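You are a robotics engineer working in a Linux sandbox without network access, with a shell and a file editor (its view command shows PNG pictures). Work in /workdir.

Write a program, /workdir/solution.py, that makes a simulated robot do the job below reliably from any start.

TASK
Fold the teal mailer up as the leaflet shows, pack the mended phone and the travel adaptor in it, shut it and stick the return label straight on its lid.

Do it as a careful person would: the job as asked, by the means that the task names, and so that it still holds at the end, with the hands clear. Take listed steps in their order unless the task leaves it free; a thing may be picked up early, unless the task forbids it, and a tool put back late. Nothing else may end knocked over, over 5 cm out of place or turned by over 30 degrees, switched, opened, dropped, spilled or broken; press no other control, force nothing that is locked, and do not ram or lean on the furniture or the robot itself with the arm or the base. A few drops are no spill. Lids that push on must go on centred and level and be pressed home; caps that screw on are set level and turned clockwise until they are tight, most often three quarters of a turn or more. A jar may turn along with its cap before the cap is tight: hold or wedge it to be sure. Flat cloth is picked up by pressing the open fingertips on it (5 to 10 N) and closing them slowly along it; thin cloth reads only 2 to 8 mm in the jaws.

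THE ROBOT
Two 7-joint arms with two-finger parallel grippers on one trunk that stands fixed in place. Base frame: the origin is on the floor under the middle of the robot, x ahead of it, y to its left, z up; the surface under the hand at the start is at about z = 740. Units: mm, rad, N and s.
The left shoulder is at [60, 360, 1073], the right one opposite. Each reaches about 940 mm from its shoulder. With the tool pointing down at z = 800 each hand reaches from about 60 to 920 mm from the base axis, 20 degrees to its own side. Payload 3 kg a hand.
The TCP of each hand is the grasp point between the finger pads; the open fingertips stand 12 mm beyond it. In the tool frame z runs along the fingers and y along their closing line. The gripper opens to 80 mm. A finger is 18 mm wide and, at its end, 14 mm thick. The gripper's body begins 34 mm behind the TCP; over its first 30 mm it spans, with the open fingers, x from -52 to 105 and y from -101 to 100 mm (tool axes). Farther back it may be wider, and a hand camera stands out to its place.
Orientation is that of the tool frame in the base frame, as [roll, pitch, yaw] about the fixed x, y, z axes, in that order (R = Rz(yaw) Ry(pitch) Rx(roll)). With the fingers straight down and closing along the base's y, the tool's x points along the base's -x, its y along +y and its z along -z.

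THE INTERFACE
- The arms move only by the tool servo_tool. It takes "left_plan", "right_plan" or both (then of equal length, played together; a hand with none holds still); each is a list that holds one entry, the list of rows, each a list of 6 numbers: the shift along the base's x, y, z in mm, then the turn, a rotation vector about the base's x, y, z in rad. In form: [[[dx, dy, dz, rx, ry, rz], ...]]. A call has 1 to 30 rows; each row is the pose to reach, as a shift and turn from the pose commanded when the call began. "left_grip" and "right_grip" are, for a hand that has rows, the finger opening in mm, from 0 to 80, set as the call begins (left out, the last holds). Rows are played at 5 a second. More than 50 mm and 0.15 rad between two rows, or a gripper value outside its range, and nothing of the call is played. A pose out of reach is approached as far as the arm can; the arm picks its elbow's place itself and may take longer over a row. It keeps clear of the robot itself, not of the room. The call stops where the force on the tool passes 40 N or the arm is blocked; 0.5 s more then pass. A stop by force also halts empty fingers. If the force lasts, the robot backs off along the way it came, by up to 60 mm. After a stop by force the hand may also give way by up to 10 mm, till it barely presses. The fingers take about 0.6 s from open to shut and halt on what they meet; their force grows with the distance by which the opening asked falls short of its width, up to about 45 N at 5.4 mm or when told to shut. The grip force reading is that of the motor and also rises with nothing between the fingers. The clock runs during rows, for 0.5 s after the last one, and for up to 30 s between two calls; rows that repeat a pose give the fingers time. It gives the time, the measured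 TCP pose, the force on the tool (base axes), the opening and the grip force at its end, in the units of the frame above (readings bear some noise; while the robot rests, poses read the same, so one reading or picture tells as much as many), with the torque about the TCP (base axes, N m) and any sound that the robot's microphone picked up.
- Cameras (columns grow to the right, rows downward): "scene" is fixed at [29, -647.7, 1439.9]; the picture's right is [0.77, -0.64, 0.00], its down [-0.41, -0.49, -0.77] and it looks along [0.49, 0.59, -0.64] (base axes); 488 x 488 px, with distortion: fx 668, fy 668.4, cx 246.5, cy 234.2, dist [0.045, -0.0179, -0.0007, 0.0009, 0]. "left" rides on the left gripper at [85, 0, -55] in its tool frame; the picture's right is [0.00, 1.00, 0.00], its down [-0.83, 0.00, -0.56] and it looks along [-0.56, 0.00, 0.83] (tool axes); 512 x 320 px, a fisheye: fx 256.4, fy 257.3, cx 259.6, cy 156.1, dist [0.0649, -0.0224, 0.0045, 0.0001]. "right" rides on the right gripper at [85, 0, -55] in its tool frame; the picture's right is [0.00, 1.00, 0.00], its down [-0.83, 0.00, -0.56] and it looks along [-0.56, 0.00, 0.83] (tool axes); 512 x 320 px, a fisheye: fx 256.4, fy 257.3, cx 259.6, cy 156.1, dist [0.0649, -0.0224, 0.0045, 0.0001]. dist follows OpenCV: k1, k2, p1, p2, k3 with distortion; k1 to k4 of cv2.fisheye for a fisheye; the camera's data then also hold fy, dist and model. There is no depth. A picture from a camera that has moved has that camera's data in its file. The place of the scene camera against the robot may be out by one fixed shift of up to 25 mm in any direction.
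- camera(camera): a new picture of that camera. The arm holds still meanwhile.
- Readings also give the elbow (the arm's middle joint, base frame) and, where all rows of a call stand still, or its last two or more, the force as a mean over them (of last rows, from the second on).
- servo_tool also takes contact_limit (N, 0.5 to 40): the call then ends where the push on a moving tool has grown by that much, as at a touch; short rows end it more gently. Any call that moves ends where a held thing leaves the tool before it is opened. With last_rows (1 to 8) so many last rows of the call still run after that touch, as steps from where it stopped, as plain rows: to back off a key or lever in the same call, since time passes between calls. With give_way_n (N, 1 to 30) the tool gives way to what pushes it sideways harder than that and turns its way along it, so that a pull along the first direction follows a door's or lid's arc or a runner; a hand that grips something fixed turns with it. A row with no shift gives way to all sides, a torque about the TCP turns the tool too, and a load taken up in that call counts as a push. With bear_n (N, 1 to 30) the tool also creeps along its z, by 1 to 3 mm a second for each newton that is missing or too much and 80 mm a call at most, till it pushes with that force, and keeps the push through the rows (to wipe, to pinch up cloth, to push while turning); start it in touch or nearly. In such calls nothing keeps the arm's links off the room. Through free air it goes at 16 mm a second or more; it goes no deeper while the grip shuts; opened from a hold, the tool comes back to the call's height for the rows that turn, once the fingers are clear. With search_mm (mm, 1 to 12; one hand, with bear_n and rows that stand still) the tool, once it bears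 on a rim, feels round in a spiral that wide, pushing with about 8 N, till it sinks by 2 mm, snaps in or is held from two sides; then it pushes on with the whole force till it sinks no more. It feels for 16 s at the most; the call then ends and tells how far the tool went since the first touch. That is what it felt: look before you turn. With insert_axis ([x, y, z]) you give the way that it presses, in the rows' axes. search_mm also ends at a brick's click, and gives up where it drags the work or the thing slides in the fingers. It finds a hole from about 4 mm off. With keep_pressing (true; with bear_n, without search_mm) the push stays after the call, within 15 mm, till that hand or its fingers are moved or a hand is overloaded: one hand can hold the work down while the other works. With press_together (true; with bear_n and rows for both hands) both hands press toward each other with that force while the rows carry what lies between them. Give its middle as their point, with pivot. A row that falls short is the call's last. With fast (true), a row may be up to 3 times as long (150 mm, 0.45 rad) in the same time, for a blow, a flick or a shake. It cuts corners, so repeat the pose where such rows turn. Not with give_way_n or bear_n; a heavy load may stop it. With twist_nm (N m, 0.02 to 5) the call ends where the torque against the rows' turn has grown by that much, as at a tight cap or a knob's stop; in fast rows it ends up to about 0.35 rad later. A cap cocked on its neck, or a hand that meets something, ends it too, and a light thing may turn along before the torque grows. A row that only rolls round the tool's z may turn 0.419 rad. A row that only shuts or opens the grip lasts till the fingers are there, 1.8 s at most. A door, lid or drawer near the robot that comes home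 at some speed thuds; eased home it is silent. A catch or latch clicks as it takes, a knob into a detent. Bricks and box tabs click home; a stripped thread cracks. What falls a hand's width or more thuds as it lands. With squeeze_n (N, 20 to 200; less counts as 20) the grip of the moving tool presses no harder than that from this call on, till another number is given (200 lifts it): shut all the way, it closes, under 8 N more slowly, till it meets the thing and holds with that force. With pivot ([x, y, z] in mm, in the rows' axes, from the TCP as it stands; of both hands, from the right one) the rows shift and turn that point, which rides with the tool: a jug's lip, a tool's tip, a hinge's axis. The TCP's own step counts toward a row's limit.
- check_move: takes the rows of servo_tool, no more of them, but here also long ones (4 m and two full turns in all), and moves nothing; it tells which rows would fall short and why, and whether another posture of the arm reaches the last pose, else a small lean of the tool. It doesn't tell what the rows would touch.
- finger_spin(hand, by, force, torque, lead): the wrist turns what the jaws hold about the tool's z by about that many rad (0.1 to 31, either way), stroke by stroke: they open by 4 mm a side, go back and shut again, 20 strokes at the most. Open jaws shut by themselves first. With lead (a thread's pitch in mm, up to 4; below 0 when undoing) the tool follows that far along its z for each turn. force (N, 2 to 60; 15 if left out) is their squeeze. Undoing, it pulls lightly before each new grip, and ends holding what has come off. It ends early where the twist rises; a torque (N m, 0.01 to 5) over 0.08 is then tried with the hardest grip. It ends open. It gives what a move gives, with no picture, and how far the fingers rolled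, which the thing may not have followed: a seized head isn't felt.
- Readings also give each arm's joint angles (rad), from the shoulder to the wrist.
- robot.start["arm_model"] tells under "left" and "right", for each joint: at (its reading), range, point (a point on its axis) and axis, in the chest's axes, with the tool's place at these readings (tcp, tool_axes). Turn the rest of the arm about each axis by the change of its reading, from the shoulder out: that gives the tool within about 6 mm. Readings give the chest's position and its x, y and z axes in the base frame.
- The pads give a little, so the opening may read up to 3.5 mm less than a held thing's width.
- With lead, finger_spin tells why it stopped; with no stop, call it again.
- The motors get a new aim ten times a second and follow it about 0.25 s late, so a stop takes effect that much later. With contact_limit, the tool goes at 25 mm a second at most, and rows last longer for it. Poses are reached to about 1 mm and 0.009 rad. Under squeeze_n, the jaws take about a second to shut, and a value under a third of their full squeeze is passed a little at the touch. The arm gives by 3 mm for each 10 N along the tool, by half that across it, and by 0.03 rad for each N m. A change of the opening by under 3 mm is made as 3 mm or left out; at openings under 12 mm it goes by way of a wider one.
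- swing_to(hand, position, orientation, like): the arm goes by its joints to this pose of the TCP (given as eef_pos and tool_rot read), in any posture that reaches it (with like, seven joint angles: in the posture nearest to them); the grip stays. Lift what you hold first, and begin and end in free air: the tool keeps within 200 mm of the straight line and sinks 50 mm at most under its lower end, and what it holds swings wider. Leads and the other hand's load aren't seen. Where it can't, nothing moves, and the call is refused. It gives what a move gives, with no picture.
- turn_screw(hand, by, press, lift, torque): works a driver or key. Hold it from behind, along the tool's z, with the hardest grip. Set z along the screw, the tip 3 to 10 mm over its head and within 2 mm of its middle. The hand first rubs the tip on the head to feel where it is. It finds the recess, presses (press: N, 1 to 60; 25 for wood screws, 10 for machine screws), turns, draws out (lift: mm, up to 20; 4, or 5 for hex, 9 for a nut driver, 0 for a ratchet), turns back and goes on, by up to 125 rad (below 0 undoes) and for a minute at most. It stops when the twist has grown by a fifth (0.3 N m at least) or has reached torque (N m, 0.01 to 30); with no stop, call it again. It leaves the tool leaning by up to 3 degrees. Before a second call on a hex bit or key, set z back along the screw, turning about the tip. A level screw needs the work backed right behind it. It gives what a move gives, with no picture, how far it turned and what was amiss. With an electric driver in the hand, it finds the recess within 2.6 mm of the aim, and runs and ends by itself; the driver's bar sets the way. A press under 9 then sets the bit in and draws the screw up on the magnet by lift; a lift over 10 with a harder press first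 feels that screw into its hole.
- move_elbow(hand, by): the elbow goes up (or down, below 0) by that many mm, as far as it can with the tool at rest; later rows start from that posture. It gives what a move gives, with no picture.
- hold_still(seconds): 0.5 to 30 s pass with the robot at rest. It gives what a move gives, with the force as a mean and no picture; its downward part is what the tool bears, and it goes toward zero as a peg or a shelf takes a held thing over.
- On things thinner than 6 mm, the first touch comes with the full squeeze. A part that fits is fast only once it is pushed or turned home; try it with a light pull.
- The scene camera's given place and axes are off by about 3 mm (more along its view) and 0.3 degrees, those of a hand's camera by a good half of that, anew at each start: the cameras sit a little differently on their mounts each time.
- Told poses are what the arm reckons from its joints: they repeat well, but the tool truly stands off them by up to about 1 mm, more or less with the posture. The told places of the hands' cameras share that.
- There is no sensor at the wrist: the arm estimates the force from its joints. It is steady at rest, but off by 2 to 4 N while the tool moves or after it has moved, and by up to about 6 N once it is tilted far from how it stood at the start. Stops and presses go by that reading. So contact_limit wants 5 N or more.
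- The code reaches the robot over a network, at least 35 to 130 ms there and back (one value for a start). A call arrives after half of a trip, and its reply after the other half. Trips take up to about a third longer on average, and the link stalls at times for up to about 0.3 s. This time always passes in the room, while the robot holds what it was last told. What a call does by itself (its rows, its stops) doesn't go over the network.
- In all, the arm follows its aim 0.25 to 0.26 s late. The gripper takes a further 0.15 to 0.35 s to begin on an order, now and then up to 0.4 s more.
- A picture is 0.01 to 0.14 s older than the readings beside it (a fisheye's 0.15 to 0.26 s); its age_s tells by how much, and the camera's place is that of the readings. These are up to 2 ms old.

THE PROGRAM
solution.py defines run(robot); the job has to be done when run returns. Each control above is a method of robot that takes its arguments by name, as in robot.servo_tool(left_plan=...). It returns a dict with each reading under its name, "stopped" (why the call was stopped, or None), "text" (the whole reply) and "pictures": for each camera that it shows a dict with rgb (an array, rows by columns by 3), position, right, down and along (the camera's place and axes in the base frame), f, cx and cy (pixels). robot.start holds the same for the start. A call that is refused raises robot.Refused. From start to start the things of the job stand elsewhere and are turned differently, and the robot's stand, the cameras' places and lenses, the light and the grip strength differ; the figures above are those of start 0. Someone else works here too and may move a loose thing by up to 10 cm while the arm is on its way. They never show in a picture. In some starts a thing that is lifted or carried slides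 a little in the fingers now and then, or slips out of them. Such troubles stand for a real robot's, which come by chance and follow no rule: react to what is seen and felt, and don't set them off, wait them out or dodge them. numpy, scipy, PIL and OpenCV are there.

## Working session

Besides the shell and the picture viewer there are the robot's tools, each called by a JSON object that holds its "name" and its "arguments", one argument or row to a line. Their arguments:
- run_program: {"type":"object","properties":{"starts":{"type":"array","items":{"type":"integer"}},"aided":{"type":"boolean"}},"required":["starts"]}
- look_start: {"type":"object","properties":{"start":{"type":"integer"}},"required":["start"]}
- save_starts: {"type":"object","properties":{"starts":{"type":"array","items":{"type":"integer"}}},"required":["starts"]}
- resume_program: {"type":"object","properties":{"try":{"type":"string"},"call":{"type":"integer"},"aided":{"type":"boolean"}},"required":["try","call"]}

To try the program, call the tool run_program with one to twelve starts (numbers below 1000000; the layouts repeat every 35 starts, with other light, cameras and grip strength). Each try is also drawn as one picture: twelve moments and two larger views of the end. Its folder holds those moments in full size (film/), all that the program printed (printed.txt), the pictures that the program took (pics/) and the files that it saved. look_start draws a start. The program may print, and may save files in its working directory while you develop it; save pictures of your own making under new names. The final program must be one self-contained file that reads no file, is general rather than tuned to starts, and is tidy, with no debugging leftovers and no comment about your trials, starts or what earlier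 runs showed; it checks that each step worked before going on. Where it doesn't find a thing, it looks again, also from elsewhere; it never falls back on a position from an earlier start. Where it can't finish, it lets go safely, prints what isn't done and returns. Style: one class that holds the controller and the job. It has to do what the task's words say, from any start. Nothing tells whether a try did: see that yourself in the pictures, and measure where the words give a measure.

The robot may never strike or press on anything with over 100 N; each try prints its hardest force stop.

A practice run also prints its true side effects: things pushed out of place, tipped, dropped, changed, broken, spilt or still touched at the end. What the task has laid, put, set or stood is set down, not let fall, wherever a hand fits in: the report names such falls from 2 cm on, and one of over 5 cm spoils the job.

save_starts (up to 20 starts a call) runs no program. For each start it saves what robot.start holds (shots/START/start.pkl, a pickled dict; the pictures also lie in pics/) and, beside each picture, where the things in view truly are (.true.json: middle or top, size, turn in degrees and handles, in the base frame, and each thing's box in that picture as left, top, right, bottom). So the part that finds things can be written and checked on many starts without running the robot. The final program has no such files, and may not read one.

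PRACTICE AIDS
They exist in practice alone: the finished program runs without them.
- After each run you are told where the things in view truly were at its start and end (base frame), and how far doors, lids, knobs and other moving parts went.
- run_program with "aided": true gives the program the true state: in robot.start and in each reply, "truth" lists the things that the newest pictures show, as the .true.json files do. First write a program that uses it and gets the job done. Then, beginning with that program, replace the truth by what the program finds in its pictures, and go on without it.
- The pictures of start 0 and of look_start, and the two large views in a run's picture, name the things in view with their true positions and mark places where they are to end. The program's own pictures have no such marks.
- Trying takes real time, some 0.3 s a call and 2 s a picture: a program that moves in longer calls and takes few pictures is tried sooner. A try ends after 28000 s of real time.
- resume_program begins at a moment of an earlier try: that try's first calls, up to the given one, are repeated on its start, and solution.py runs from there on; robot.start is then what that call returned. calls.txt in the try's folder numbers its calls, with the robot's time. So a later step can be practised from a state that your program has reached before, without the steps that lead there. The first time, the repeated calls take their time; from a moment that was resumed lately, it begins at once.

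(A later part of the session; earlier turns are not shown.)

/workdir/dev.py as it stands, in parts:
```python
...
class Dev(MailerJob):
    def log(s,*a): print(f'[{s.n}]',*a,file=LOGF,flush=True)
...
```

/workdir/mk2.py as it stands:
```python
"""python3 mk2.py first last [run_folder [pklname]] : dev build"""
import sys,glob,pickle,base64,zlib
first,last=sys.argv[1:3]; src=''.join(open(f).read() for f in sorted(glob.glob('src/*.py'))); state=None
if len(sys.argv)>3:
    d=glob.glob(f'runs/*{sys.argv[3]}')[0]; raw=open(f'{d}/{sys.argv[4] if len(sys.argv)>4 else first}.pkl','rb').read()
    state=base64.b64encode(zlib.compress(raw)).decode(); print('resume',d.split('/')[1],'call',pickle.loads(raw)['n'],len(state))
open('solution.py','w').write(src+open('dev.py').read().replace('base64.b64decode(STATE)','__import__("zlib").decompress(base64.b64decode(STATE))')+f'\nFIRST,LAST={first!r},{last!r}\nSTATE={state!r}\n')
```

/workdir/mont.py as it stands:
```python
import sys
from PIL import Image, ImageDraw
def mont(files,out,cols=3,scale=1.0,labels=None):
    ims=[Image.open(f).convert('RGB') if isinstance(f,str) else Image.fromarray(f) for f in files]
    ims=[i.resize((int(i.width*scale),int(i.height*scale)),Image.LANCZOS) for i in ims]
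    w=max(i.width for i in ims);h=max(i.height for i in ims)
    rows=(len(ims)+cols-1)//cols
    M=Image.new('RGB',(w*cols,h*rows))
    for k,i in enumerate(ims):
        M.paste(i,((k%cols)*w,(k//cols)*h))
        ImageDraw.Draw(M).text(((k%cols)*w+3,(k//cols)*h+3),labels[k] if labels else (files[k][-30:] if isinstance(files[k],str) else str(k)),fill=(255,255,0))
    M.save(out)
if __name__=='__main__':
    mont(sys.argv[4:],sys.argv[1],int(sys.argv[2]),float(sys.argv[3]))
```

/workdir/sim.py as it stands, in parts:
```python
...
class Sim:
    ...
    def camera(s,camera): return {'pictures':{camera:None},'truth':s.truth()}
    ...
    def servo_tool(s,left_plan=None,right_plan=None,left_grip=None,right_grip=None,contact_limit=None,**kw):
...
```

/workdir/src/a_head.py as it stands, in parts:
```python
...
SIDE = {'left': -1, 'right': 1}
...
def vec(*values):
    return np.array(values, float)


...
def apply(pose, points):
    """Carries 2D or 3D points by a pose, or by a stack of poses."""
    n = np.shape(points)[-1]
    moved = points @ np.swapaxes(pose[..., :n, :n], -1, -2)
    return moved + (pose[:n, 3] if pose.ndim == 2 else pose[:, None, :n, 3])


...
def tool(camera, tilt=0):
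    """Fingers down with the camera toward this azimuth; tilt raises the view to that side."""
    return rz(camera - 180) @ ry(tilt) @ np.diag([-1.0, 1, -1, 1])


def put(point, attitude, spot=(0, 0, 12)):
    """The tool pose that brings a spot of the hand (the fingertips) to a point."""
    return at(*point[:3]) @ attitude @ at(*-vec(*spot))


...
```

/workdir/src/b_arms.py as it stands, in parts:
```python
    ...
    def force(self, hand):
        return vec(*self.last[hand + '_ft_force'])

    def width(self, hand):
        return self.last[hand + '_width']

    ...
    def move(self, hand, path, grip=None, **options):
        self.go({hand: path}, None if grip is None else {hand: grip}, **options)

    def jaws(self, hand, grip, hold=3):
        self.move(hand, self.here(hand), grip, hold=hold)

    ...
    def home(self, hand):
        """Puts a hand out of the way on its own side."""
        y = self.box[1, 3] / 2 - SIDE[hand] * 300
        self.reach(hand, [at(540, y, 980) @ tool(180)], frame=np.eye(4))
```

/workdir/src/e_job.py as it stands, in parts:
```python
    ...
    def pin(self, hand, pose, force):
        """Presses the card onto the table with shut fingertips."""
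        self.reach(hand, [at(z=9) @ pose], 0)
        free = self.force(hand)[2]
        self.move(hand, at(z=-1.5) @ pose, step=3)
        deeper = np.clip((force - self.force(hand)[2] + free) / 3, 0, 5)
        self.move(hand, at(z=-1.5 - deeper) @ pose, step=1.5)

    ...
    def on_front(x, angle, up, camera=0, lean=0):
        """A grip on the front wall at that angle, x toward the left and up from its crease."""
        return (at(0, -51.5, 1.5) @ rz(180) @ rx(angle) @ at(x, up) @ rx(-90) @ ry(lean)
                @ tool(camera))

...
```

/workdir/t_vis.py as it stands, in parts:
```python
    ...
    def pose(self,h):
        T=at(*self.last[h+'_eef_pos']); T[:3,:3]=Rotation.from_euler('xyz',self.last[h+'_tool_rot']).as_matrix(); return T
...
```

View /workdir/runs/096_start33/film.png

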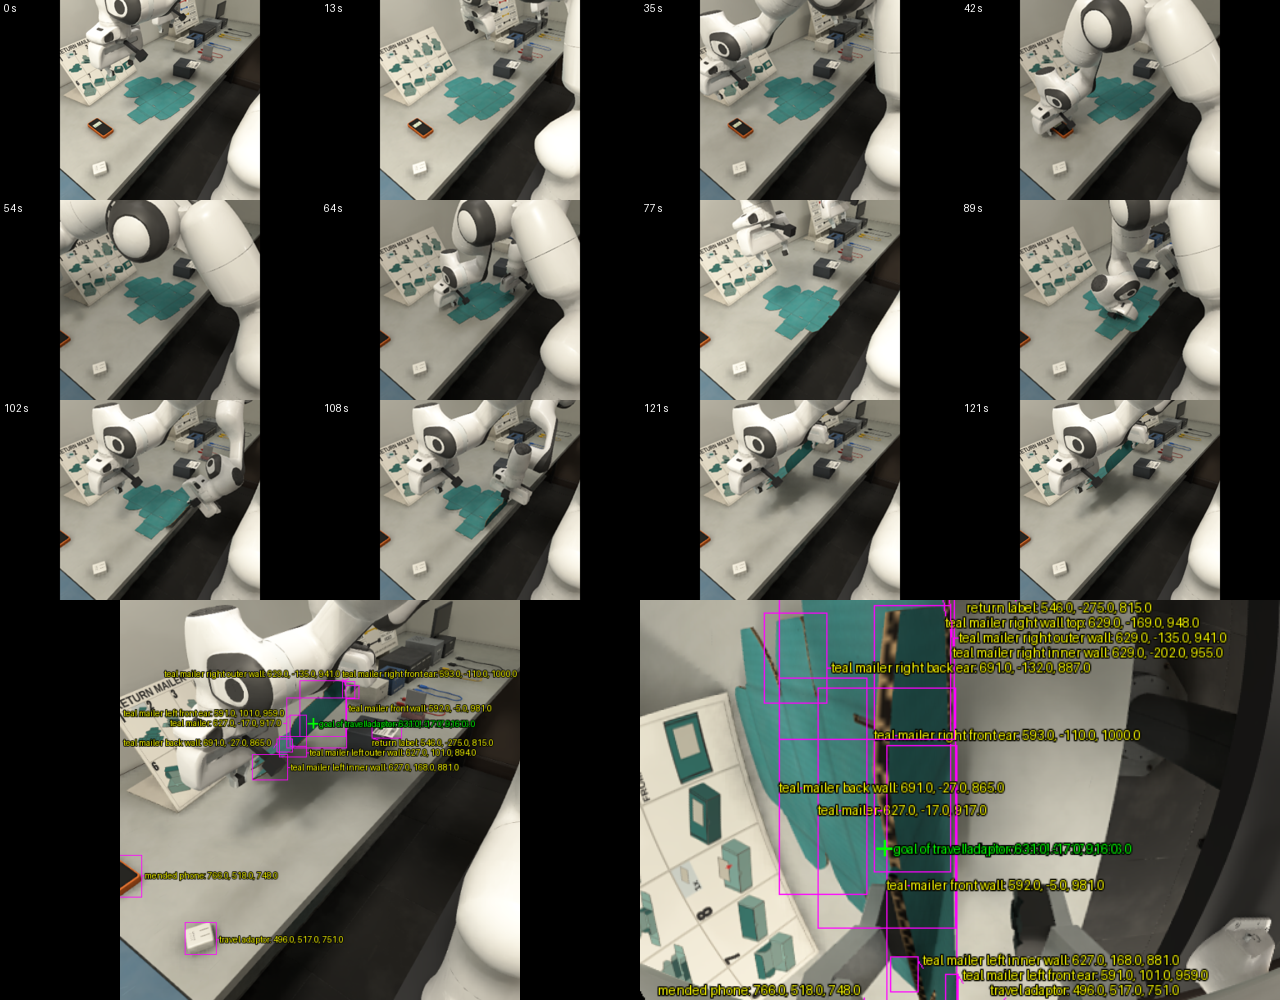

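```bash
cd /workdir && cat > cl.py <<'E'
"""cl.py run a b : calls"""
import sys,glob,pickle,numpy as np
from scipy.spatial.transform import Rotation as R
np.set_printoptions(precision=1,suppress=True,linewidth=200)
d=glob.glob(f'runs/*{sys.argv[1]}*')[0]; a,b=int(sys.argv[2]),int(sys.argv[3])
for n,name,hs,where in pickle.load(open(d+'/calls.pkl','rb')):
    if a<=n<=b:
        for h,(box,p,r,f,w) in hs.items():
            M=R.from_euler('xyz',r).as_matrix(); tip=np.array(p)+M[:,2]*12
            q=np.linalg.inv(box)@np.r_[tip,1]
            print(n,name[:5],h[0],q[:3].round(1),'F',(box[:3,:3].T@f).round(0),'w',w,where[-1] if where else '')
E
python3 cl.py 096 62 80; grep -n "def fold_front" -A32 job.py | head -60
```

```text
62 servo r [ 50.  -84.8  -8.4] F [ 1. -1.  1.] w 43.7 fold_front:1052
63 servo r [ 50.3 -77.7  31.6] F [ 1. -1. -4.] w 44.3 fold_front:1053
64 servo r [ 49.5 -76.8  31.9] F [-1.  1. -0.] w 2.9 fold_front:1054
65 servo l [-62.3   9.7 200.1] F [ 1.  1. -1.] w 0.0 rise:284
66 swing l [-259.8   62.2  228. ] F [-0. -1.  1.] w 0.0 reach:362
67 servo l [-259.5   62.3  227.9] F [-1. -1.  0.] w 0.0 reach:371
68 servo r [ 50.1 -29.5  35.5] F [-1. -2.  2.] w 2.7 fold_front:1057
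69 servo r [ 50.7 -58.6  41.3] F [1. 0. 0.] w 2.5 fold_front:1058
70 servo r [50.6 -7.7 41.3] F [ 1. -1.  1.] w 2.5 fold_front:1059
71 servo r [ 50.1 -67.4  38.5] F [1. 0. 1.] w 2.5 fold_front:1061
72 servo r [ 50.  -67.4  38.3] F [ 0. -0.  1.] w 30.4 fold_front:1062
73 servo r [ 49.9 -92.   92.5] F [ 1.  2. -1.] w 30.4 withdraw:280
74 servo r [ 49.8 -92.4 198.1] F [ 1.  2. -1.] w 30.4 rise:284
75 swing r [152.8  19.9 202.7] F [-1. -1. -1.] w 30.4 reach:362
76 servo r [152.6  19.5 203.8] F [-1. -1. -1.] w 30.4 reach:371
78 swing r [132.9  49.8 258.2] F [ 1. -1. -2.] w 30.6 reach:362
79 servo r [133.   49.8 258.5] F [ 0. -0. -2.] w 30.6 reach:371
```

```bash
cd /workdir && grep -n "def " job.py | head -50; grep -n "def .*front" -A30 job.py | sed -n 1,70p | cut -c1-220
```

```text
2:def panel(C,x,a,r,cam,lean=0): return C@rx(a)@at(x,r,0)@rx(-90)@ry(lean)@tool(cam)
3:def tipped(b): return at(0,51.5,1.5)@rx(-b)@at(0,-51.5,-1.5)
9:    def A(s,tag='',cam=None):
11:    def move(s,h,T,w=None,**kw): return s.go(**{h:T},grip={} if w is None else {h:w},**kw)
12:    def jaws(s,h,w,hold=3): return s.go(grip={h:w},hold=hold)
13:    def up(s,h,dz,w=None): s.move(h,at(0,0,dz)@s.here(h),w)
14:    def back(s,h,d,w=None): s.move(h,s.here(h)@at(0,0,-d),w)
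15:    def home(s,h): s.reach(h,[inv(s.box)@at(540,-SIDE[h]*300+s.wy/2,980)@tool(180)])
16:    def sense(s,cam='scene'): s.ang(cam,tag='sense'); s.frame()
17:    def setup(s):
23:    def pin(s,h,T,force=16):
26:    def front(s):
34:    def wall(s,side,a,x=64,lean=20,r=46): return mirror(panel(FRONT,x,a,r,0,lean),-side)
35:    def hold_front(s,h,G,w=66,then=[]):
39:    def drop_front(s,h):
41:    def place(s,x): return inv(s.box)@at(x,s.wy,740)@rz(-90)
42:    def rear(s):
53:    def wait(s,t): s.n+=1; s.last=s.r.hold_still(seconds=t)
54:    def tip(s,p,lean,cam=180,yaw=0): return mirror(put(p[:3],rz(yaw)@ry(lean)@tool(cam)),s.side)
55:    def prod(s,x,y,z,front=0,out=0): return mirror(put((x,y,z),ry(out)@rx(front)@tool(270)),s.side)
56:    def ear(s,k,a):
59:    def crease(s,h,k):
63:    def ears(s,h):
67:    def carry(s,h,wy): s.wy=wy; P=s.place(530); s.move(h,P@s.here(h),step=20); s.box=s.box@P
68:    def earsR(s): s.carry('left',140); s.ears('right')
69:    def earsL(s): s.ears('left')
70:    def let_go(s,h): s.jaws(h,30); T=s.here(h); s.move(h,[at(0,-8,30)@T,at(0,-40,70)@T]); s.sense()
71:    def swap(s): s.hold_front('left',s.wall(-1,90,58,17),40); s.let_go('right')
72:    def scoop(s,h='right'):
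79:    def swap2(s): s.hold_front('right',s.wall(1,90,35,0),40); s.let_go('left')
80:    def wedge(s,a,roll,w=62):
82:    def vee(s):
87:    def roll(s,h='right'):
91:    def loose(s,h,T,w=None,**kw):
96:    def latch(s,h='right'):
100:    def seat(s,h='right'):
106:    def unvee(s):
108:    def hold2(s): s.hold_front('right',s.wall(1,90,58,17,50),40); s.carry('right',80)
109:    def scoopL(s): s.scoop('left')
110:    def rollL(s): s.roll('left')
111:    def latchL(s): s.latch('left')
112:    def seatL(s): s.seat('left')
113:    def open_lid(s):
116:    def pack(s,name,G,path,width):
126:    def phone(s):
129:    def adaptor(s):
131:    def lid(s,L): return at(0,51.5,64.5)@rx(90+L)
132:    def hem(s,h,C,R,L0,L1,w=56):
138:    def wing(s,h,L0,L1):
140:    def trim(s,h,xs=(77,)):
26:    def front(s):
27-        h='right'; s.pin('left',put((-70,10,0),tool(0,30),(-9,0,12))); G=lambda a:panel(FRONT,-50,a,52.5,180); R=G(50).copy(); R[:3,3]=0
28-        under=lambda u,z:put((FRONT@V(-50,62.5+u,z,1))[:3],R,(0,22,-10))
29-        s.reach(h,[under(45,60),under(45,-7),G(50),G(115)],44); s.move(h,[under(45,-7),under(2,-7)],step=20)
30-        s.move(h,G(50),step=10); s.jaws(h,0); s.A('shut'); s.home('left')
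31-        s.move(h,[G(a) for a in range(49,125,5)],astep=6); s.A("bent"); s.move(h,[G(a) for a in range(120,79,-10)])
32-        d=at(0,50,0); s.move(h,d@G(80)); s.box=s.box@d
33-        s.move(h,[G(73),G(66)]); s.jaws(h,30); s.back(h,60); s.A('free'); s.home(h)
34-    def wall(s,side,a,x=64,lean=20,r=46): return mirror(panel(FRONT,x,a,r,0,lean),-side)
35:    def hold_front(s,h,G,w=66,then=[]):
36-        out=at(0,-14*(w>50),0)
37-        s.reach(h,[at(0,0,50)@out@G,G]+then,w); s.move(h,[at(0,0,-4)@out@G],step=20); s.A('round')
38-        s.move(h,[at(0,0,-2)@out@G,at(0,0,-1)@G],0,step=5,hold=2); s.A('held')
39:    def drop_front(s,h):
40-        G=s.here(h); s.jaws(h,22,1); s.move(h,[at(0,-26,0)@G],step=8); s.jaws(h,50,1); s.move(h,at(0,-26,50)@G); s.sense()
41-    def place(s,x): return inv(s.box)@at(x,s.wy,740)@rz(-90)
42-    def rear(s):
43-        s.wy=80
44-        h,o='right','left'; G=lambda b,a,y=0,z=-2:at(0,y,z)@tipped(b)@s.wall(1,a); P=s.place(max(s.edge-30,430))
45-        s.hold_front(h,s.wall(1,88),66,[P@G(0,84)]+[P@G(*w) for w in SWING+PRESS]); s.move(h,P@G(0,84,0,0),step=25); s.box=s.box@P; s.A('carried')
46-        s.pin(o,mirror(put((45,195,0),rx(-12)@tool(0,-20),(9,0,12)),-1),20)
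47-        s.move(h,[G(*w) for w in SWING],step=12,astep=6); s.A('swung')
48-        s.up(o,20); T=s.here(o); s.move(o,[at(-60,30,10)@T,at(-140,30,100)@T]); s.home(o); s.A('alone')
49-        s.move(h,[G(*w) for w in PRESS],step=12,astep=6); s.A('pressed')
50-        s.wait(9); s.box=s.box@at(0,25,0); s.move(h,[G(130,4),G(115,12),G(100,20),G(85,29,0,2),G(72,36,0,5)],step=20); s.A('eased')
51-        P=s.place(530); s.move(h,[P@G(b,90-0.75*b,0,5) for b in range(72,-1,-12)]+[P@G(0,91,0,-1)],step=25); s.box=s.box@P; s.A('down')
52-    side=1
53-    def wait(s,t): s.n+=1; s.last=s.r.hold_still(seconds=t)
54-    def tip(s,p,lean,cam=180,yaw=0): return mirror(put(p[:3],rz(yaw)@ry(lean)@tool(cam)),s.side)
55:    def prod(s,x,y,z,front=0,out=0): return mirror(put((x,y,z),ry(out)@rx(front)@tool(270)),s.side)
56-    def ear(s,k,a):
57-        hinge=at(0,51.5*k,1.5)@rx(-2*(k>0))@at(84.9,0,0)@rz(-k*a)
58-        return mirror(hinge@put((34,0,30),ry(36)@tool(0) if k>0 else ry(3)@tool(180)),s.side)
59-    def crease(s,h,k):
60-        E=lambda a:s.ear(k,a); y=3+24*k; P=lambda x,z=28:s.prod(x,y,z,12,20)
61-        s.move(h,E(0),step=15); s.A('astride'); s.jaws(h,0); s.A('shut'); s.move(h,[E(a) for a in range(10,91,10)],astep=6); s.A('90')
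62-        s.jaws(h,26); s.move(h,[P(72),P(41)],step=8,hold=25); s.A('bent'); s.move(h,[P(74),P(90,85)],step=20); s.A('up')
63-    def ears(s,h):
64-        s.side=SIDE[h]; E=s.ear
65-        s.reach(h,[at(0,0,55)@E(-1,0),E(-1,90),s.prod(41,-21,28,12,20)],30); s.crease(h,-1)
66-        s.reach(h,[at(s.side*55,0,40)@E(1,0),E(1,0),E(1,45),E(1,90),s.prod(41,27,28,12,20)],46); s.crease(h,1)
67-    def carry(s,h,wy): s.wy=wy; P=s.place(530); s.move(h,P@s.here(h),step=20); s.box=s.box@P
68-    def earsR(s): s.carry('left',140); s.ears('right')
69-    def earsL(s): s.ears('left')
70-    def let_go(s,h): s.jaws(h,30); T=s.here(h); s.move(h,[at(0,-8,30)@T,at(0,-40,70)@T]); s.sense()
71:    def swap(s): s.hold_front('left',s.wall(-1,90,58,17),40); s.let_go('right')
72-    def scoop(s,h='right'):
73-        s.side=SIDE[h]; o=OTHER[h]; G=s.here(o); T=lambda x,y,z:mirror(put((x,y,z),rx(40)@tool(90)),s.side)
74-        s.reach(h,[T(208,-70,70),T(205,-20,30),T(131,-30,98)],0,z=900); s.go(**{h:T(208,-70,32),o:at(0,15,62)@G},step=15)
75-        s.move(h,[T(208,-15,30),T(206,-15,42)],step=15)
76-        s.go(**{h:T(203,-30,48),o:G},step=15); s.A('level')
77-        s.move(h,[T(195,-30,58),T(179,-30,74),T(157,-30,90),T(131,-30,98),T(104,-30,98)],step=15,hold=20); s.A('raised')
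78-        s.move(h,[T(131,-30,98),T(165,-30,80),T(175,-85,80),T(175,-85,150)],step=25); s.sense(); s.A('free')
79:    def swap2(s): s.hold_front('right',s.wall(1,90,35,0),40); s.let_go('left')
80-    def wedge(s,a,roll,w=62):
81-        p=at(-88,51.5,1.5)@rx(a-90)@V(0,-38,50.8,1); return put(p[:3],rx(-roll)@mirror(ry(78)@tool(180),-1),(-9,-w/2-14,0))
82-    def vee(s):
83-        h='left'; W=s.wedge; press=dict(bear_n=20,insert_axis=[0,0,-1])
84-        s.reach(h,[at(-50,0,8)@W(64,16),at(0,0,8)@W(64,16),W(90,0)],62); s.move(h,at(0,0,7)@W(64,16),step=15); s.A('over')
85-        s.move(h,[W(64,16)]*2+[W(a,16) for a in range(66,91,2)]+[W(90,0)],step=3,astep=3,hold=3,**press); s.A('dragged')
86-        s.move(h,at(0,3,-1.5)@s.here(h),46,hold=6,keep_pressing=True,**press); s.A('clamped'); s.let_go('right')
87-    def roll(s,h='right'):
88-        s.side=SIDE[h]; P=lambda x,z,out=0:s.prod(x,-10,z,4,out)
89-        s.reach(h,[P(225,45,35),P(131,98),P(73,64),P(85,22)],0); s.move(h,[P(195,55,35),P(165,80,28),P(135,97,14),P(106,100)],step=15); s.A('upright')
90-        s.move(h,[P(92,98),P(78,92),P(73,76)],step=8); s.A('over'); s.move(h,P(73,66),step=4); s.A(66)
91-    def loose(s,h,T,w=None,**kw):
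92-        for k in range(3):
93-            try: return s.move(h,T,w,**kw)
94-            except Halt as e:
95-                if 'held thing' not in str(e): raise
```

```bash
cd /workdir && ls runs/096_start33/film; sed -n 85,100p runs/096_start33/calls.txt | cut -c1-200
```

```text
00_0s.png
01_13s.png
02_35s.png
03_42s.png
04_54s.png
05_64s.png
06_77s.png
07_89s.png
08_102s.png
09_108s.png
10_121s.png
11_121s.png
```

```bash
cd /workdir && python3 mont.py /tmp/m.png 2 1.3 runs/096_start33/pics/094_right.png runs/096_start33/pics/098_right.png runs/096_start33/film/09_108s.png runs/096_start33/film/10_121s.png; tail -22 runs/096_start33/calls.txt | cut -c1-260
```

```text
62 93.5 s servo_tool
63 95.2 s servo_tool
64 97.1 s servo_tool
65 99.2 s servo_tool
66 101.7 s swing_to
67 102.5 s servo_tool
68 106.0 s servo_tool
69 107.8 s servo_tool
70 109.3 s servo_tool
71 110.5 s servo_tool
72 112.4 s servo_tool
73 113.8 s servo_tool
74 115.6 s servo_tool
75 117.3 s swing_to
76 118.2 s servo_tool
77 118.3 s camera
78 119.7 s swing_to
79 120.6 s servo_tool
80 120.7 s camera
81 121.1 s camera
82 121.2 s camera
83 121.4 s camera
```

View /tmp/m.png

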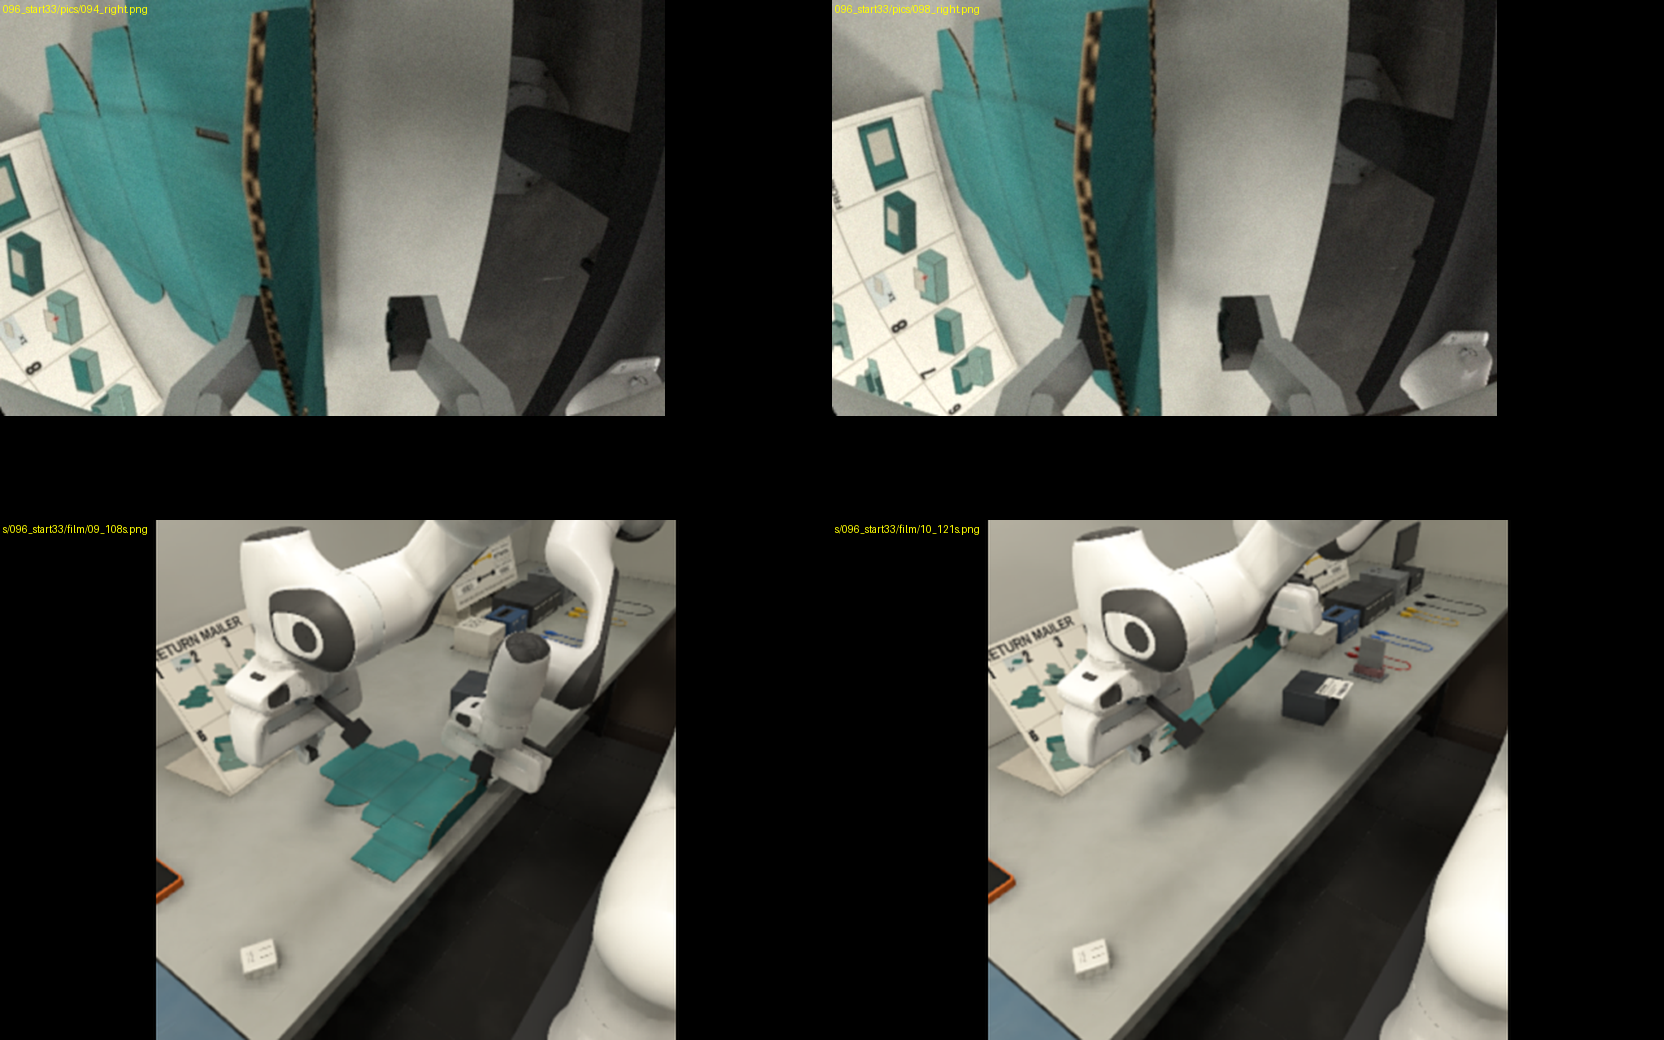

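```bash
cd /workdir && grep -h -E "shut|bent|free" runs/058*/printed.txt | head -8 | cut -c1-230; grep -l -E "squeeze_n" runs/*/solution.py | tr '\n' ' ' | cut -c1-400; echo; grep -n "squeeze" job.py ctl.py arms.py | cut -c1-200; python3 cl.py 096 56 62; for f in runs/0[0-9][0-9]*/printed.txt; do grep -H -E " bent" $f | head -1 | cut -c1-170; done | head -20
```

```text
    right margin 0.38 out 247 free 60 [-0.5, 0.2, 1.2, 2.41, 0.16, 0.41, -1.04]
    left margin 0.40 out 330 free 60 [-0.12, 0.43, 0.47, 1.87, 0.25, 0.98, -1.37]
    left margin 0.40 out 330 free 60 [-0.39, -0.08, 0.44, 2.41, 0.05, 0.8, 0.01]
    left margin 0.22 out 317 free 60 [0.24, -0.11, 0.12, 2.56, 0.1, 0.68, 1.85]
[72] shut lF3w3 rF8w3 B=68 F=90 | base [2. 0. 2.] yaw -90.0 t0
[78] bent lF9w26 rF11w3 B=68 F=90 lfe=144 | base [4. 1. 1.] yaw -90.0 t0
    left margin 0.30 out 236 free 60 [1.76, -1.28, -1.63, 2.23, -0.83, 0.96, -0.97]
[87] shut lF3w3 rF10w3 F=90 lfe=84 lW=-16 | base [2. 1. 2.] yaw -90.0 t0
runs/057_start33/solution.py 

job.py:137:        s.loose(h,T(L1,-22,33),0,hold=40); s.A('squeezed')
56 swing l [-62.2  10.  199.6] F [-1. -1.  1.] w 79.4 reach:362
57 servo l [-62.3   9.9  13.3] F [-1. -0.  2.] w 0.0 reach:371
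58 servo l [-62.2  10.2   7.5] F [-1. -3. 12.] w 0.0 pin:998
59 servo l [-62.2  10.2   7.4] F [-1. -5. 18.] w 0.0 pin:1000
60 swing r [  49.9 -128.2  201.2] F [2. 1. 1.] w 79.6 reach:362
61 servo r [  50.1 -128.3   58.9] F [2. 0. 2.] w 43.7 reach:371
62 servo r [ 50.  -84.8  -8.4] F [ 1. -1.  1.] w 43.7 fold_front:1052
runs/040_start33/printed.txt:[24] bent lF1w0 rF10w3 F=115 | base [ 4. -1.  1.] yaw -90.0 tilt 0
runs/041_start33/printed.txt:[25] bent lF2w0 rF12w3 F=114 | base [1. 0. 1.] yaw -89.0 tilt 0
runs/042_start33/printed.txt:[29] bent lF1w0 rF9w3 F=124 | base [ 3. -1.  1.] yaw -90.0 tilt 0
runs/043_start33/printed.txt:[72] bent lF1w0 rF6w3 K=110 | base [-2.  0.  2.] yaw 90.0 tilt 0
runs/044_start33/printed.txt:[72] bent lF2w0 rF9w3 K=110 | base [-3.  0.  2.] yaw 90.0 tilt 0
runs/045_start33/printed.txt:[72] bent lF1w0 rF7w3 K=110 | base [-3. -1.  2.] yaw 90.0 tilt 0
runs/058_start33/printed.txt:[78] bent lF9w26 rF11w3 B=68 F=90 lfe=144 | base [4. 1. 1.] yaw -90.0 t0
runs/059_start33/printed.txt:[119] bent lF14w3 rF14w26 B=72 F=90 lbe=81 lfe=84 rfe=140 | base [-4.  1.  2.] yaw -90.0 t0
runs/068_start33/printed.txt:[350] bent lF2w3 rF16w3 lW=102 L=-64 rW=101 K=115 | base [1. 0. 2.] yaw -90.0 t1
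runs/069_start33/printed.txt:[360] bent lF3w2 rF17w3 lW=101 L=-64 rW=99 K=115 | base [0. 0. 2.] yaw -90.0 t0
runs/070_start33/printed.txt:[371] bent lF3w10 rF7w3 lW=78 L=-66 rW=83 K=119 | base [0. 0. 2.] yaw -89.0 t0
runs/072_start33/printed.txt:[389] bent lF2w10 rF6w3 lW=90 L=-66 rW=90 K=120 | base [ 1. -1.  2.] yaw -90.0 t0
```

```bash
cd /workdir && cat > solution.py <<'E'
def run(robot):
    r=robot.servo_tool(right_plan=[[[0]*6]*4],right_grip=30)
    print(r['right_width'],r['right_ft_force'])
    r=robot.camera(camera='right')
    print([(t['name'],t['centre'],t.get('now')) for t in r['truth'] if t['name'] in('teal mailer','teal mailer front wall')])
E
```

```text
(no output)
```

{"name": "resume_program", "arguments": {
  "try": "096_start33",
  "call": 67,
  "aided": true
}}

```text
start 33: the program ran to its end; ended at 104 s after 2 calls; force stops 0; side effects: ret box front is still touched; picture: runs/097_start33/film.png
truly, at the start (base frame, mm): teal mailer middle [545.0, 33.0, 741.0], turned -99.0 degrees; mended phone middle [655.0, 378.0, 748.0], turned 86.0 degrees; teal mailer inside top [549.0, 32.0, 743.0], turned -99.0 degrees; travel adaptor middle [496.0, 517.0, 751.0], turned 148.0 degrees; return label middle [546.0, -275.0, 815.0], turned -81.0 degrees; label feeder middle [596.0, -267.0, 777.0], turned -81.0 degrees; teal mailer right lid wing middle [692.0, -92.0, 741.0], turned to 0.0 degrees (shut 90.0, open 0.0); teal mailer right back ear middle [609.0, -86.0, 741.0], turned to 0.0 degrees (shut 90.0, open 0.0); teal mailer right wall top middle [521.0, -120.0, 741.0], turned to -0.0 degrees (shut 90.0, open 0.0); teal mailer right outer wall middle [526.0, -86.0, 741.0], turned to -0.0 degrees (shut 90.0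, open 0.0); teal mailer right inner wall middle [516.0, -154.0, 741.0], turned to -0.0 degrees (shut 90.0, open 0.0); teal mailer lid middle [707.0, 7.0, 741.0], turned to -0.0 degrees (shut 90.0, open 0.0); teal mailer left inner wall middle [574.0, 219.0, 741.0], turned to -0.0 degrees (shut 90.0, open 0.0); teal mailer back wall middle [627.0, 20.0, 741.0], turned to -0.0 degrees (shut 90.0, open 0.0); teal mailer left wall top middle [569.0, 186.0, 741.0], turned to -0.0 degrees (shut 90.0, open 0.0); teal mailer tuck flap middle [784.0, -5.0, 741.0], turned to -0.0 degrees (shut 90.0, open 0.0)
truly, at the end (base frame, mm): teal mailer middle [489.0, 79.0, 744.0], turned -89.0 degrees; mended phone middle [766.0, 518.0, 748.0], turned 90.0 degrees; teal mailer inside top [493.0, 79.0, 746.0], turned -89.0 degrees; travel adaptor middle [496.0, 517.0, 751.0], turned 148.0 degrees; return label middle [546.0, -275.0, 815.0], turned -81.0 degrees; teal mailer front wall middle [410.0, 78.0, 761.0], turned to 26.2 degrees (shut 90.0, open 0.0); teal mailer right front ear middle [413.0, -29.0, 760.0], turned to 1.3 degrees (shut 90.0, open 0.0); teal mailer right outer wall middle [491.0, -41.0, 744.0], turned to -0.0 degrees (shut 90.0, open 0.0); teal mailer right wall top middle [491.0, -76.0, 744.0], turned to 0.0 degrees (shut 90.0, open 0.0); teal mailer left front ear middle [409.0, 186.0, 759.0], turned to -1.5 degrees (shut 90.0, open 0.0); teal mailer right inner wall middle [492.0, -110.0, 744.0], turned to 0.0 degrees (shut 90.0, open 0.0); teal mailer back wall middle [572.0, 80.0, 742.0], turned to 1.0 degrees (shut 90.0, open 0.0); teal mailer right back ear middle [572.0, -27.0, 742.0], turned to 0.1 degrees (shut 90.0, open 0.0); teal mailer left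 outer wall middle [487.0, 199.0, 744.0], turned to 0.4 degrees (shut 90.0, open 0.0); teal mailer left wall top middle [487.0, 234.0, 745.0], turned to 0.0 degrees (shut 90.0, open 0.0); teal mailer left back ear middle [569.0, 188.0, 743.0], turned to 1.1 degrees (shut 90.0, open 0.0)
truly, parts that move: teal mailer right lid wing turns from 90 (shut) to 0 (open) degrees: 0 at the start, 0 to 0 on the way, 0 at the end; teal mailer right back ear turns from 90 (shut) to 0 (open) degrees: 0 at the start, 0 to 0.1 on the way, 0.1 at the end; teal mailer right wall top turns from 90 (shut) to 0 (open) degrees: -0 at the start, -0 to -0 on the way, 0 at the end; teal mailer right outer wall turns from 90 (shut) to 0 (open) degrees: -0 at the start, -0 to 0.2 on the way, -0 at the end; teal mailer right inner wall turns from 90 (shut) to 0 (open) degrees: -0 at the start, -0 to -0 on the way, 0 at the end; teal mailer lid turns from 90 (shut) to 0 (open) degrees: -0 at the start, -0 to -0 on the way, -0 at the end; teal mailer left inner wall turns from 90 (shut) to 0 (open) degrees: -0 at the start, -0 to -0 on the way, -0 at the end; teal mailer back wall turns from 90 (shut) to 0 (open) degrees: -0 at the start, -0 to 1 on the way, 1 at the end
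29.8 [-0.1, -2.0, 1.1]
[('teal mailer', [489.0, 79.0, 744.0], None), ('teal mailer front wall', [410.0, 78.0, 761.0], 26.2)]
```

```bash
cd /workdir && cat > solution.py <<'E'
def run(robot):
    def show():
        r=robot.camera(camera='right')
        print([(t['centre'],t.get('now')) for t in r['truth'] if t['name'] in('teal mailer','teal mailer front wall')])
    show()
    r=robot.servo_tool(right_plan=[[[0]*6]*4],right_grip=30)
    print(r['right_width'],r['right_ft_force'],r['right_grasp_force'])
    show()
    r=robot.servo_tool(right_plan=[[[-10,0,25,0,0,0],[-22,0,55,0,0,0]]])
    show()
E
```

```text
(no output)
```

{"name": "resume_program", "arguments": {
  "try": "096_start33",
  "call": 71,
  "aided": true
}}

```text
start 33: the program ran to its end; ended at 114 s after 5 calls; force stops 0; side effects: ret box front is still touched; picture: runs/098_start33/film.png
truly, at the start (base frame, mm): teal mailer middle [545.0, 33.0, 741.0], turned -99.0 degrees; mended phone middle [655.0, 378.0, 748.0], turned 86.0 degrees; teal mailer inside top [549.0, 32.0, 743.0], turned -99.0 degrees; travel adaptor middle [496.0, 517.0, 751.0], turned 148.0 degrees; return label middle [546.0, -275.0, 815.0], turned -81.0 degrees; label feeder middle [596.0, -267.0, 777.0], turned -81.0 degrees; teal mailer right lid wing middle [692.0, -92.0, 741.0], turned to 0.0 degrees (shut 90.0, open 0.0); teal mailer right back ear middle [609.0, -86.0, 741.0], turned to 0.0 degrees (shut 90.0, open 0.0); teal mailer right wall top middle [521.0, -120.0, 741.0], turned to -0.0 degrees (shut 90.0, open 0.0); teal mailer right outer wall middle [526.0, -86.0, 741.0], turned to -0.0 degrees (shut 90.0, open 0.0); teal mailer right inner wall middle [516.0, -154.0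, 741.0], turned to -0.0 degrees (shut 90.0, open 0.0); teal mailer lid middle [707.0, 7.0, 741.0], turned to -0.0 degrees (shut 90.0, open 0.0); teal mailer left inner wall middle [574.0, 219.0, 741.0], turned to -0.0 degrees (shut 90.0, open 0.0); teal mailer back wall middle [627.0, 20.0, 741.0], turned to -0.0 degrees (shut 90.0, open 0.0); teal mailer left wall top middle [569.0, 186.0, 741.0], turned to -0.0 degrees (shut 90.0, open 0.0); teal mailer tuck flap middle [784.0, -5.0, 741.0], turned to -0.0 degrees (shut 90.0, open 0.0)
truly, at the end (base frame, mm): teal mailer middle [514.0, 80.0, 790.0], turned -89.0 degrees; mended phone middle [766.0, 518.0, 748.0], turned 90.0 degrees; teal mailer inside top [518.0, 80.0, 791.0], turned -89.0 degrees; travel adaptor middle [496.0, 517.0, 751.0], turned 148.0 degrees; teal mailer front wall middle [454.0, 79.0, 830.0], turned to 61.2 degrees (shut 90.0, open 0.0); teal mailer right front ear middle [456.0, -28.0, 828.0], turned to 1.3 degrees (shut 90.0, open 0.0); teal mailer right outer wall middle [516.0, -40.0, 790.0], turned to 0.7 degrees (shut 90.0, open 0.0); teal mailer right wall top middle [516.0, -75.0, 790.0], turned to 0.0 degrees (shut 90.0, open 0.0); teal mailer left front ear middle [453.0, 187.0, 829.0], turned to -1.4 degrees (shut 90.0, open 0.0); teal mailer right inner wall middle [517.0, -109.0, 790.0], turned to 0.0 degrees (shut 90.0, open 0.0); teal mailer back wall middle [596.0, 81.0, 775.0], turned to 0.4 degrees (shut 90.0, open 0.0); teal mailer right back ear middle [596.0, -26.0, 774.0], turned to 0.8 degrees (shut 90.0, open 0.0); teal mailer left outer wall middle [513.0, 200.0, 791.0], turned to 0.4 degrees (shut 90.0, open 0.0); teal mailer left inner wall middle [512.0,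 269.0, 792.0], turned to -0.0 degrees (shut 90.0, open 0.0); teal mailer left wall top middle [513.0, 235.0, 792.0], turned to 0.0 degrees (shut 90.0, open 0.0); teal mailer left back ear middle [593.0, 189.0, 776.0], turned to 1.1 degrees (shut 90.0, open 0.0)
truly, parts that move: teal mailer right lid wing turns from 90 (shut) to 0 (open) degrees: 0 at the start, 0 to 0 on the way, 0 at the end; teal mailer right back ear turns from 90 (shut) to 0 (open) degrees: 0 at the start, 0 to 0.8 on the way, 0.8 at the end; teal mailer right wall top turns from 90 (shut) to 0 (open) degrees: -0 at the start, -0 to -0 on the way, 0 at the end; teal mailer right outer wall turns from 90 (shut) to 0 (open) degrees: -0 at the start, -0 to 0.7 on the way, 0.7 at the end; teal mailer right inner wall turns from 90 (shut) to 0 (open) degrees: -0 at the start, -0 to -0 on the way, 0 at the end; teal mailer lid turns from 90 (shut) to 0 (open) degrees: -0 at the start, -0 to 0.1 on the way, 0.1 at the end; teal mailer left inner wall turns from 90 (shut) to 0 (open) degrees: -0 at the start, -0 to -0 on the way, -0 at the end; teal mailer back wall turns from 90 (shut) to 0 (open) degrees: -0 at the start, -0 to 0.5 on the way, 0.4 at the end
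[([530.0, 80.0, 742.0], None), ([466.0, 79.0, 771.0], 66.1)]
30.4 [1.2, -0.2, -0.2] 0.0
[([542.0, 81.0, 746.0], None), ([478.0, 79.0, 776.0], 66.0)]
[([514.0, 80.0, 790.0], None), ([454.0, 79.0, 830.0], 61.2)]
```

{"name": "resume_program", "arguments": {
  "try": "096_start33",
  "call": 69,
  "aided": true
}}

```text
start 33: the program ran to its end; ended at 111 s after 5 calls; force stops 0; side effects: ret box front is still touched; picture: runs/099_start33/film.png
truly, at the start (base frame, mm): teal mailer middle [545.0, 33.0, 741.0], turned -99.0 degrees; mended phone middle [655.0, 378.0, 748.0], turned 86.0 degrees; teal mailer inside top [549.0, 32.0, 743.0], turned -99.0 degrees; travel adaptor middle [496.0, 517.0, 751.0], turned 148.0 degrees; return label middle [546.0, -275.0, 815.0], turned -81.0 degrees; label feeder middle [596.0, -267.0, 777.0], turned -81.0 degrees; teal mailer right lid wing middle [692.0, -92.0, 741.0], turned to 0.0 degrees (shut 90.0, open 0.0); teal mailer right back ear middle [609.0, -86.0, 741.0], turned to 0.0 degrees (shut 90.0, open 0.0); teal mailer right wall top middle [521.0, -120.0, 741.0], turned to -0.0 degrees (shut 90.0, open 0.0); teal mailer right outer wall middle [526.0, -86.0, 741.0], turned to -0.0 degrees (shut 90.0, open 0.0); teal mailer right inner wall middle [516.0, -154.0, 741.0], turned to -0.0 degrees (shut 90.0, open 0.0); teal mailer lid middle [707.0, 7.0, 741.0], turned to -0.0 degrees (shut 90.0, open 0.0); teal mailer left inner wall middle [574.0, 219.0, 741.0], turned to -0.0 degrees (shut 90.0, open 0.0); teal mailer back wall middle [627.0, 20.0, 741.0], turned to -0.0 degrees (shut 90.0, open 0.0); teal mailer left wall top middle [569.0, 186.0, 741.0], turned to -0.0 degrees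 (shut 90.0, open 0.0); teal mailer tuck flap middle [784.0, -5.0, 741.0], turned to -0.0 degrees (shut 90.0, open 0.0)
truly, at the end (base frame, mm): teal mailer middle [470.0, 80.0, 789.0], turned -90.0 degrees; mended phone middle [766.0, 518.0, 748.0], turned 90.0 degrees; teal mailer inside top [474.0, 80.0, 789.0], turned -90.0 degrees; travel adaptor middle [496.0, 517.0, 751.0], turned 148.0 degrees; teal mailer front wall middle [415.0, 79.0, 830.0], turned to 69.4 degrees (shut 90.0, open 0.0); teal mailer right front ear middle [416.0, -28.0, 828.0], turned to 1.3 degrees (shut 90.0, open 0.0); teal mailer right outer wall middle [471.0, -40.0, 788.0], turned to 0.7 degrees (shut 90.0, open 0.0); teal mailer right wall top middle [471.0, -75.0, 788.0], turned to 0.0 degrees (shut 90.0, open 0.0); teal mailer left front ear middle [414.0, 187.0, 830.0], turned to -1.4 degrees (shut 90.0, open 0.0); teal mailer right inner wall middle [472.0, -109.0, 788.0], turned to 0.0 degrees (shut 90.0, open 0.0); teal mailer back wall middle [552.0, 80.0, 772.0], turned to 1.4 degrees (shut 90.0, open 0.0); teal mailer right back ear middle [551.0, -27.0, 772.0], turned to 0.8 degrees (shut 90.0, open 0.0); teal mailer left outer wall middle [469.0, 200.0, 790.0], turned to 0.3 degrees (shut 90.0, open 0.0); teal mailer left inner wall middle [469.0, 269.0, 791.0], turned to -0.0 degrees (shut 90.0, open 0.0); teal mailer left wall top middle [469.0, 235.0, 790.0], turned to 0.0 degrees (shut 90.0, open 0.0); teal mailer left back ear middle [550.0, 188.0, 774.0], turned to 1.1 degrees (shut 90.0, open 0.0)
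truly, parts that move: teal mailer right lid wing turns from 90 (shut) to 0 (open) degrees: 0 at the start, 0 to 0 on the way, 0 at the end; teal mailer right back ear turns from 90 (shut) to 0 (open) degrees: 0 at the start, 0 to 0.8 on the way, 0.8 at the end; teal mailer right wall top turns from 90 (shut) to 0 (open) degrees: -0 at the start, -0 to -0 on the way, 0 at the end; teal mailer right outer wall turns from 90 (shut) to 0 (open) degrees: -0 at the start, -0 to 0.8 on the way, 0.7 at the end; teal mailer right inner wall turns from 90 (shut) to 0 (open) degrees: -0 at the start, -0 to -0 on the way, 0 at the end; teal mailer lid turns from 90 (shut) to 0 (open) degrees: -0 at the start, -0 to 0.1 on the way, 0.1 at the end; teal mailer left inner wall turns from 90 (shut) to 0 (open) degrees: -0 at the start, -0 to -0 on the way, -0 at the end; teal mailer back wall turns from 90 (shut) to 0 (open) degrees: -0 at the start, -0 to 1.4 on the way, 1.4 at the end
[([479.0, 79.0, 742.0], None), ([423.0, 78.0, 773.0], 80.2)]
30.4 [0.2, -0.8, 0.6] 0.0
[([493.0, 80.0, 744.0], None), ([436.0, 79.0, 776.0], 79.8)]
[([470.0, 80.0, 789.0], None), ([415.0, 79.0, 830.0], 69.4)]
```

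```bash
cd /workdir && ls runs/099_start33/pics/*right.png | tail -4; python3 - <<'E'
import glob
from PIL import Image
fs=sorted(glob.glob('runs/099_start33/pics/*right.png'))[-3:]+sorted(glob.glob('runs/097_start33/pics/*right.png'))[-1:]
W=Image.new('RGB',(1200,720))
for i,f in enumerate(fs):
    W.paste(Image.open(f).crop((160,200,360,320)).resize((600,360),Image.BICUBIC),(i%2*600,i//2*360))
W.save('/tmp/m.png')
E
```

```text
runs/099_start33/pics/088_right.png
runs/099_start33/pics/090_right.png
runs/099_start33/pics/092_right.png
```

View /tmp/m.png

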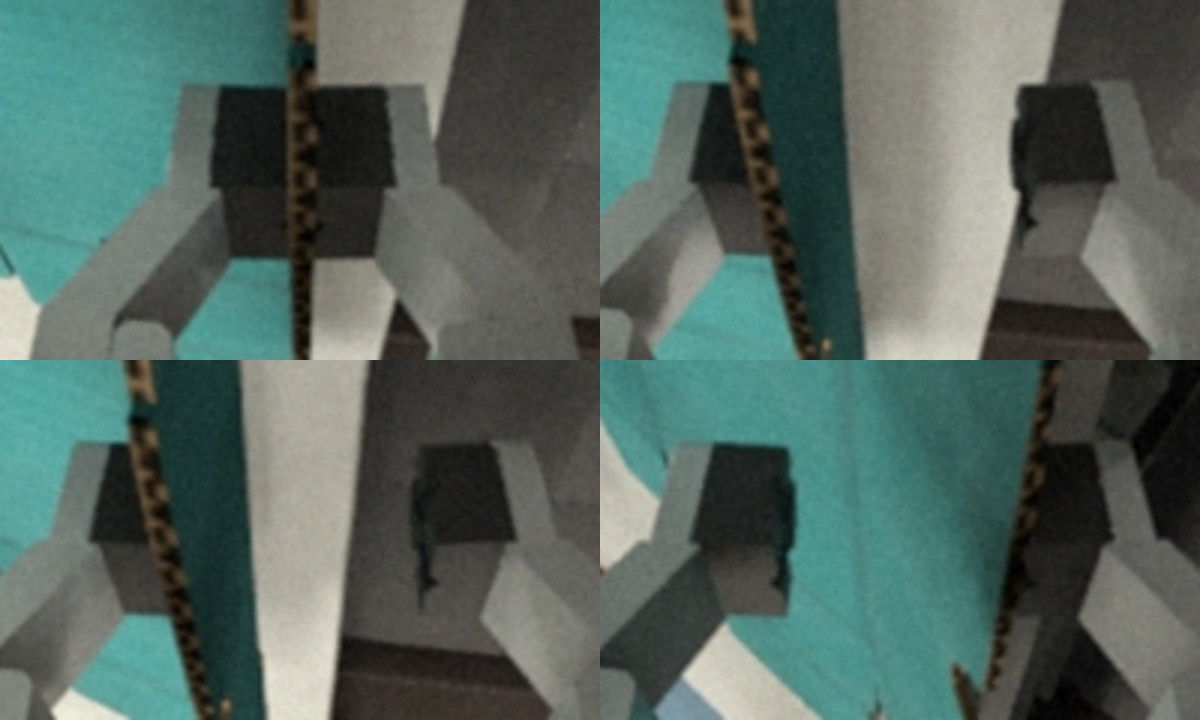

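```bash
cd /workdir && cat > exp1.py <<'E'

def experiment(s):
    hand='right'
    def grip(angle,up=52.5): return s.on_front(-50, angle, up, 180)
    def state(tag):
        s.robot.camera(camera=hand); t=s.th['teal mailer front wall']; b=s.th['teal mailer']
        q=inv(s.pose(hand))@np.r_[t['centre'],1]; side=np.sign((inv(s.pose(hand))@s.box@vec(0,100,0,1))[1])
        s.log(tag,'off %.1f ang %.0f'%(q[1]*side,t['now']),'base',apply(inv(s.box),vec(*b['centre'])),'w',s.width(hand)); return q[1]*side
    s.aim={h:s.pose(h) for h in SIDE}
    s.jaws(hand,16); state('open')
    s.jaws(hand,0); s.jaws(hand,16); a=state('R1')
    if a>3:
        s.jaws(hand,0); s.move(hand,[grip(a) for a in(70,60,50,40,30,40,50,60,70,80)]); s.jaws(hand,16); a=state('R2')
    if a>3:
        s.jaws(hand,6); s.pin('left', put((-70, 10, 0), tool(0, 30), (-9, 0, 12)), 16)
        for d in (2,4,6,8,11,14,18,24):
            s.move(hand,grip(80,52.5+d),step=3,hold=2); s.log(d,s.force(hand),s.force('left'))
        state('pulled'); s.jaws(hand,30); s.home('left')
        s.move(hand,grip(62,80)); s.move(hand,grip(62),step=10)
    for sq in (200,):
      for up in (52.5,52,51.5,51,50,48,53,53.5,54,56):
        s.move(hand,grip(74,up),0,hold=3,squeeze_n=sq)
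        s.move(hand, [grip(a,up) for a in range(79, 125, 5)], turn_step=6); w=s.width(hand)
        s.move(hand, [grip(a,up) for a in range(120, 79, -10)])
        s.jaws(hand,16)
        if state(f'sq{sq} up{up} w{w}')>3: return
Dev.experiment=experiment; Dev.STEPS=['experiment']; FIRST=LAST='experiment'
E
python3 mk2.py fold_front fold_front 096_start33 && cat exp1.py >> solution.py && python3 -c "import solution"
```

```text
resume 096_start33 call 55 207448
```

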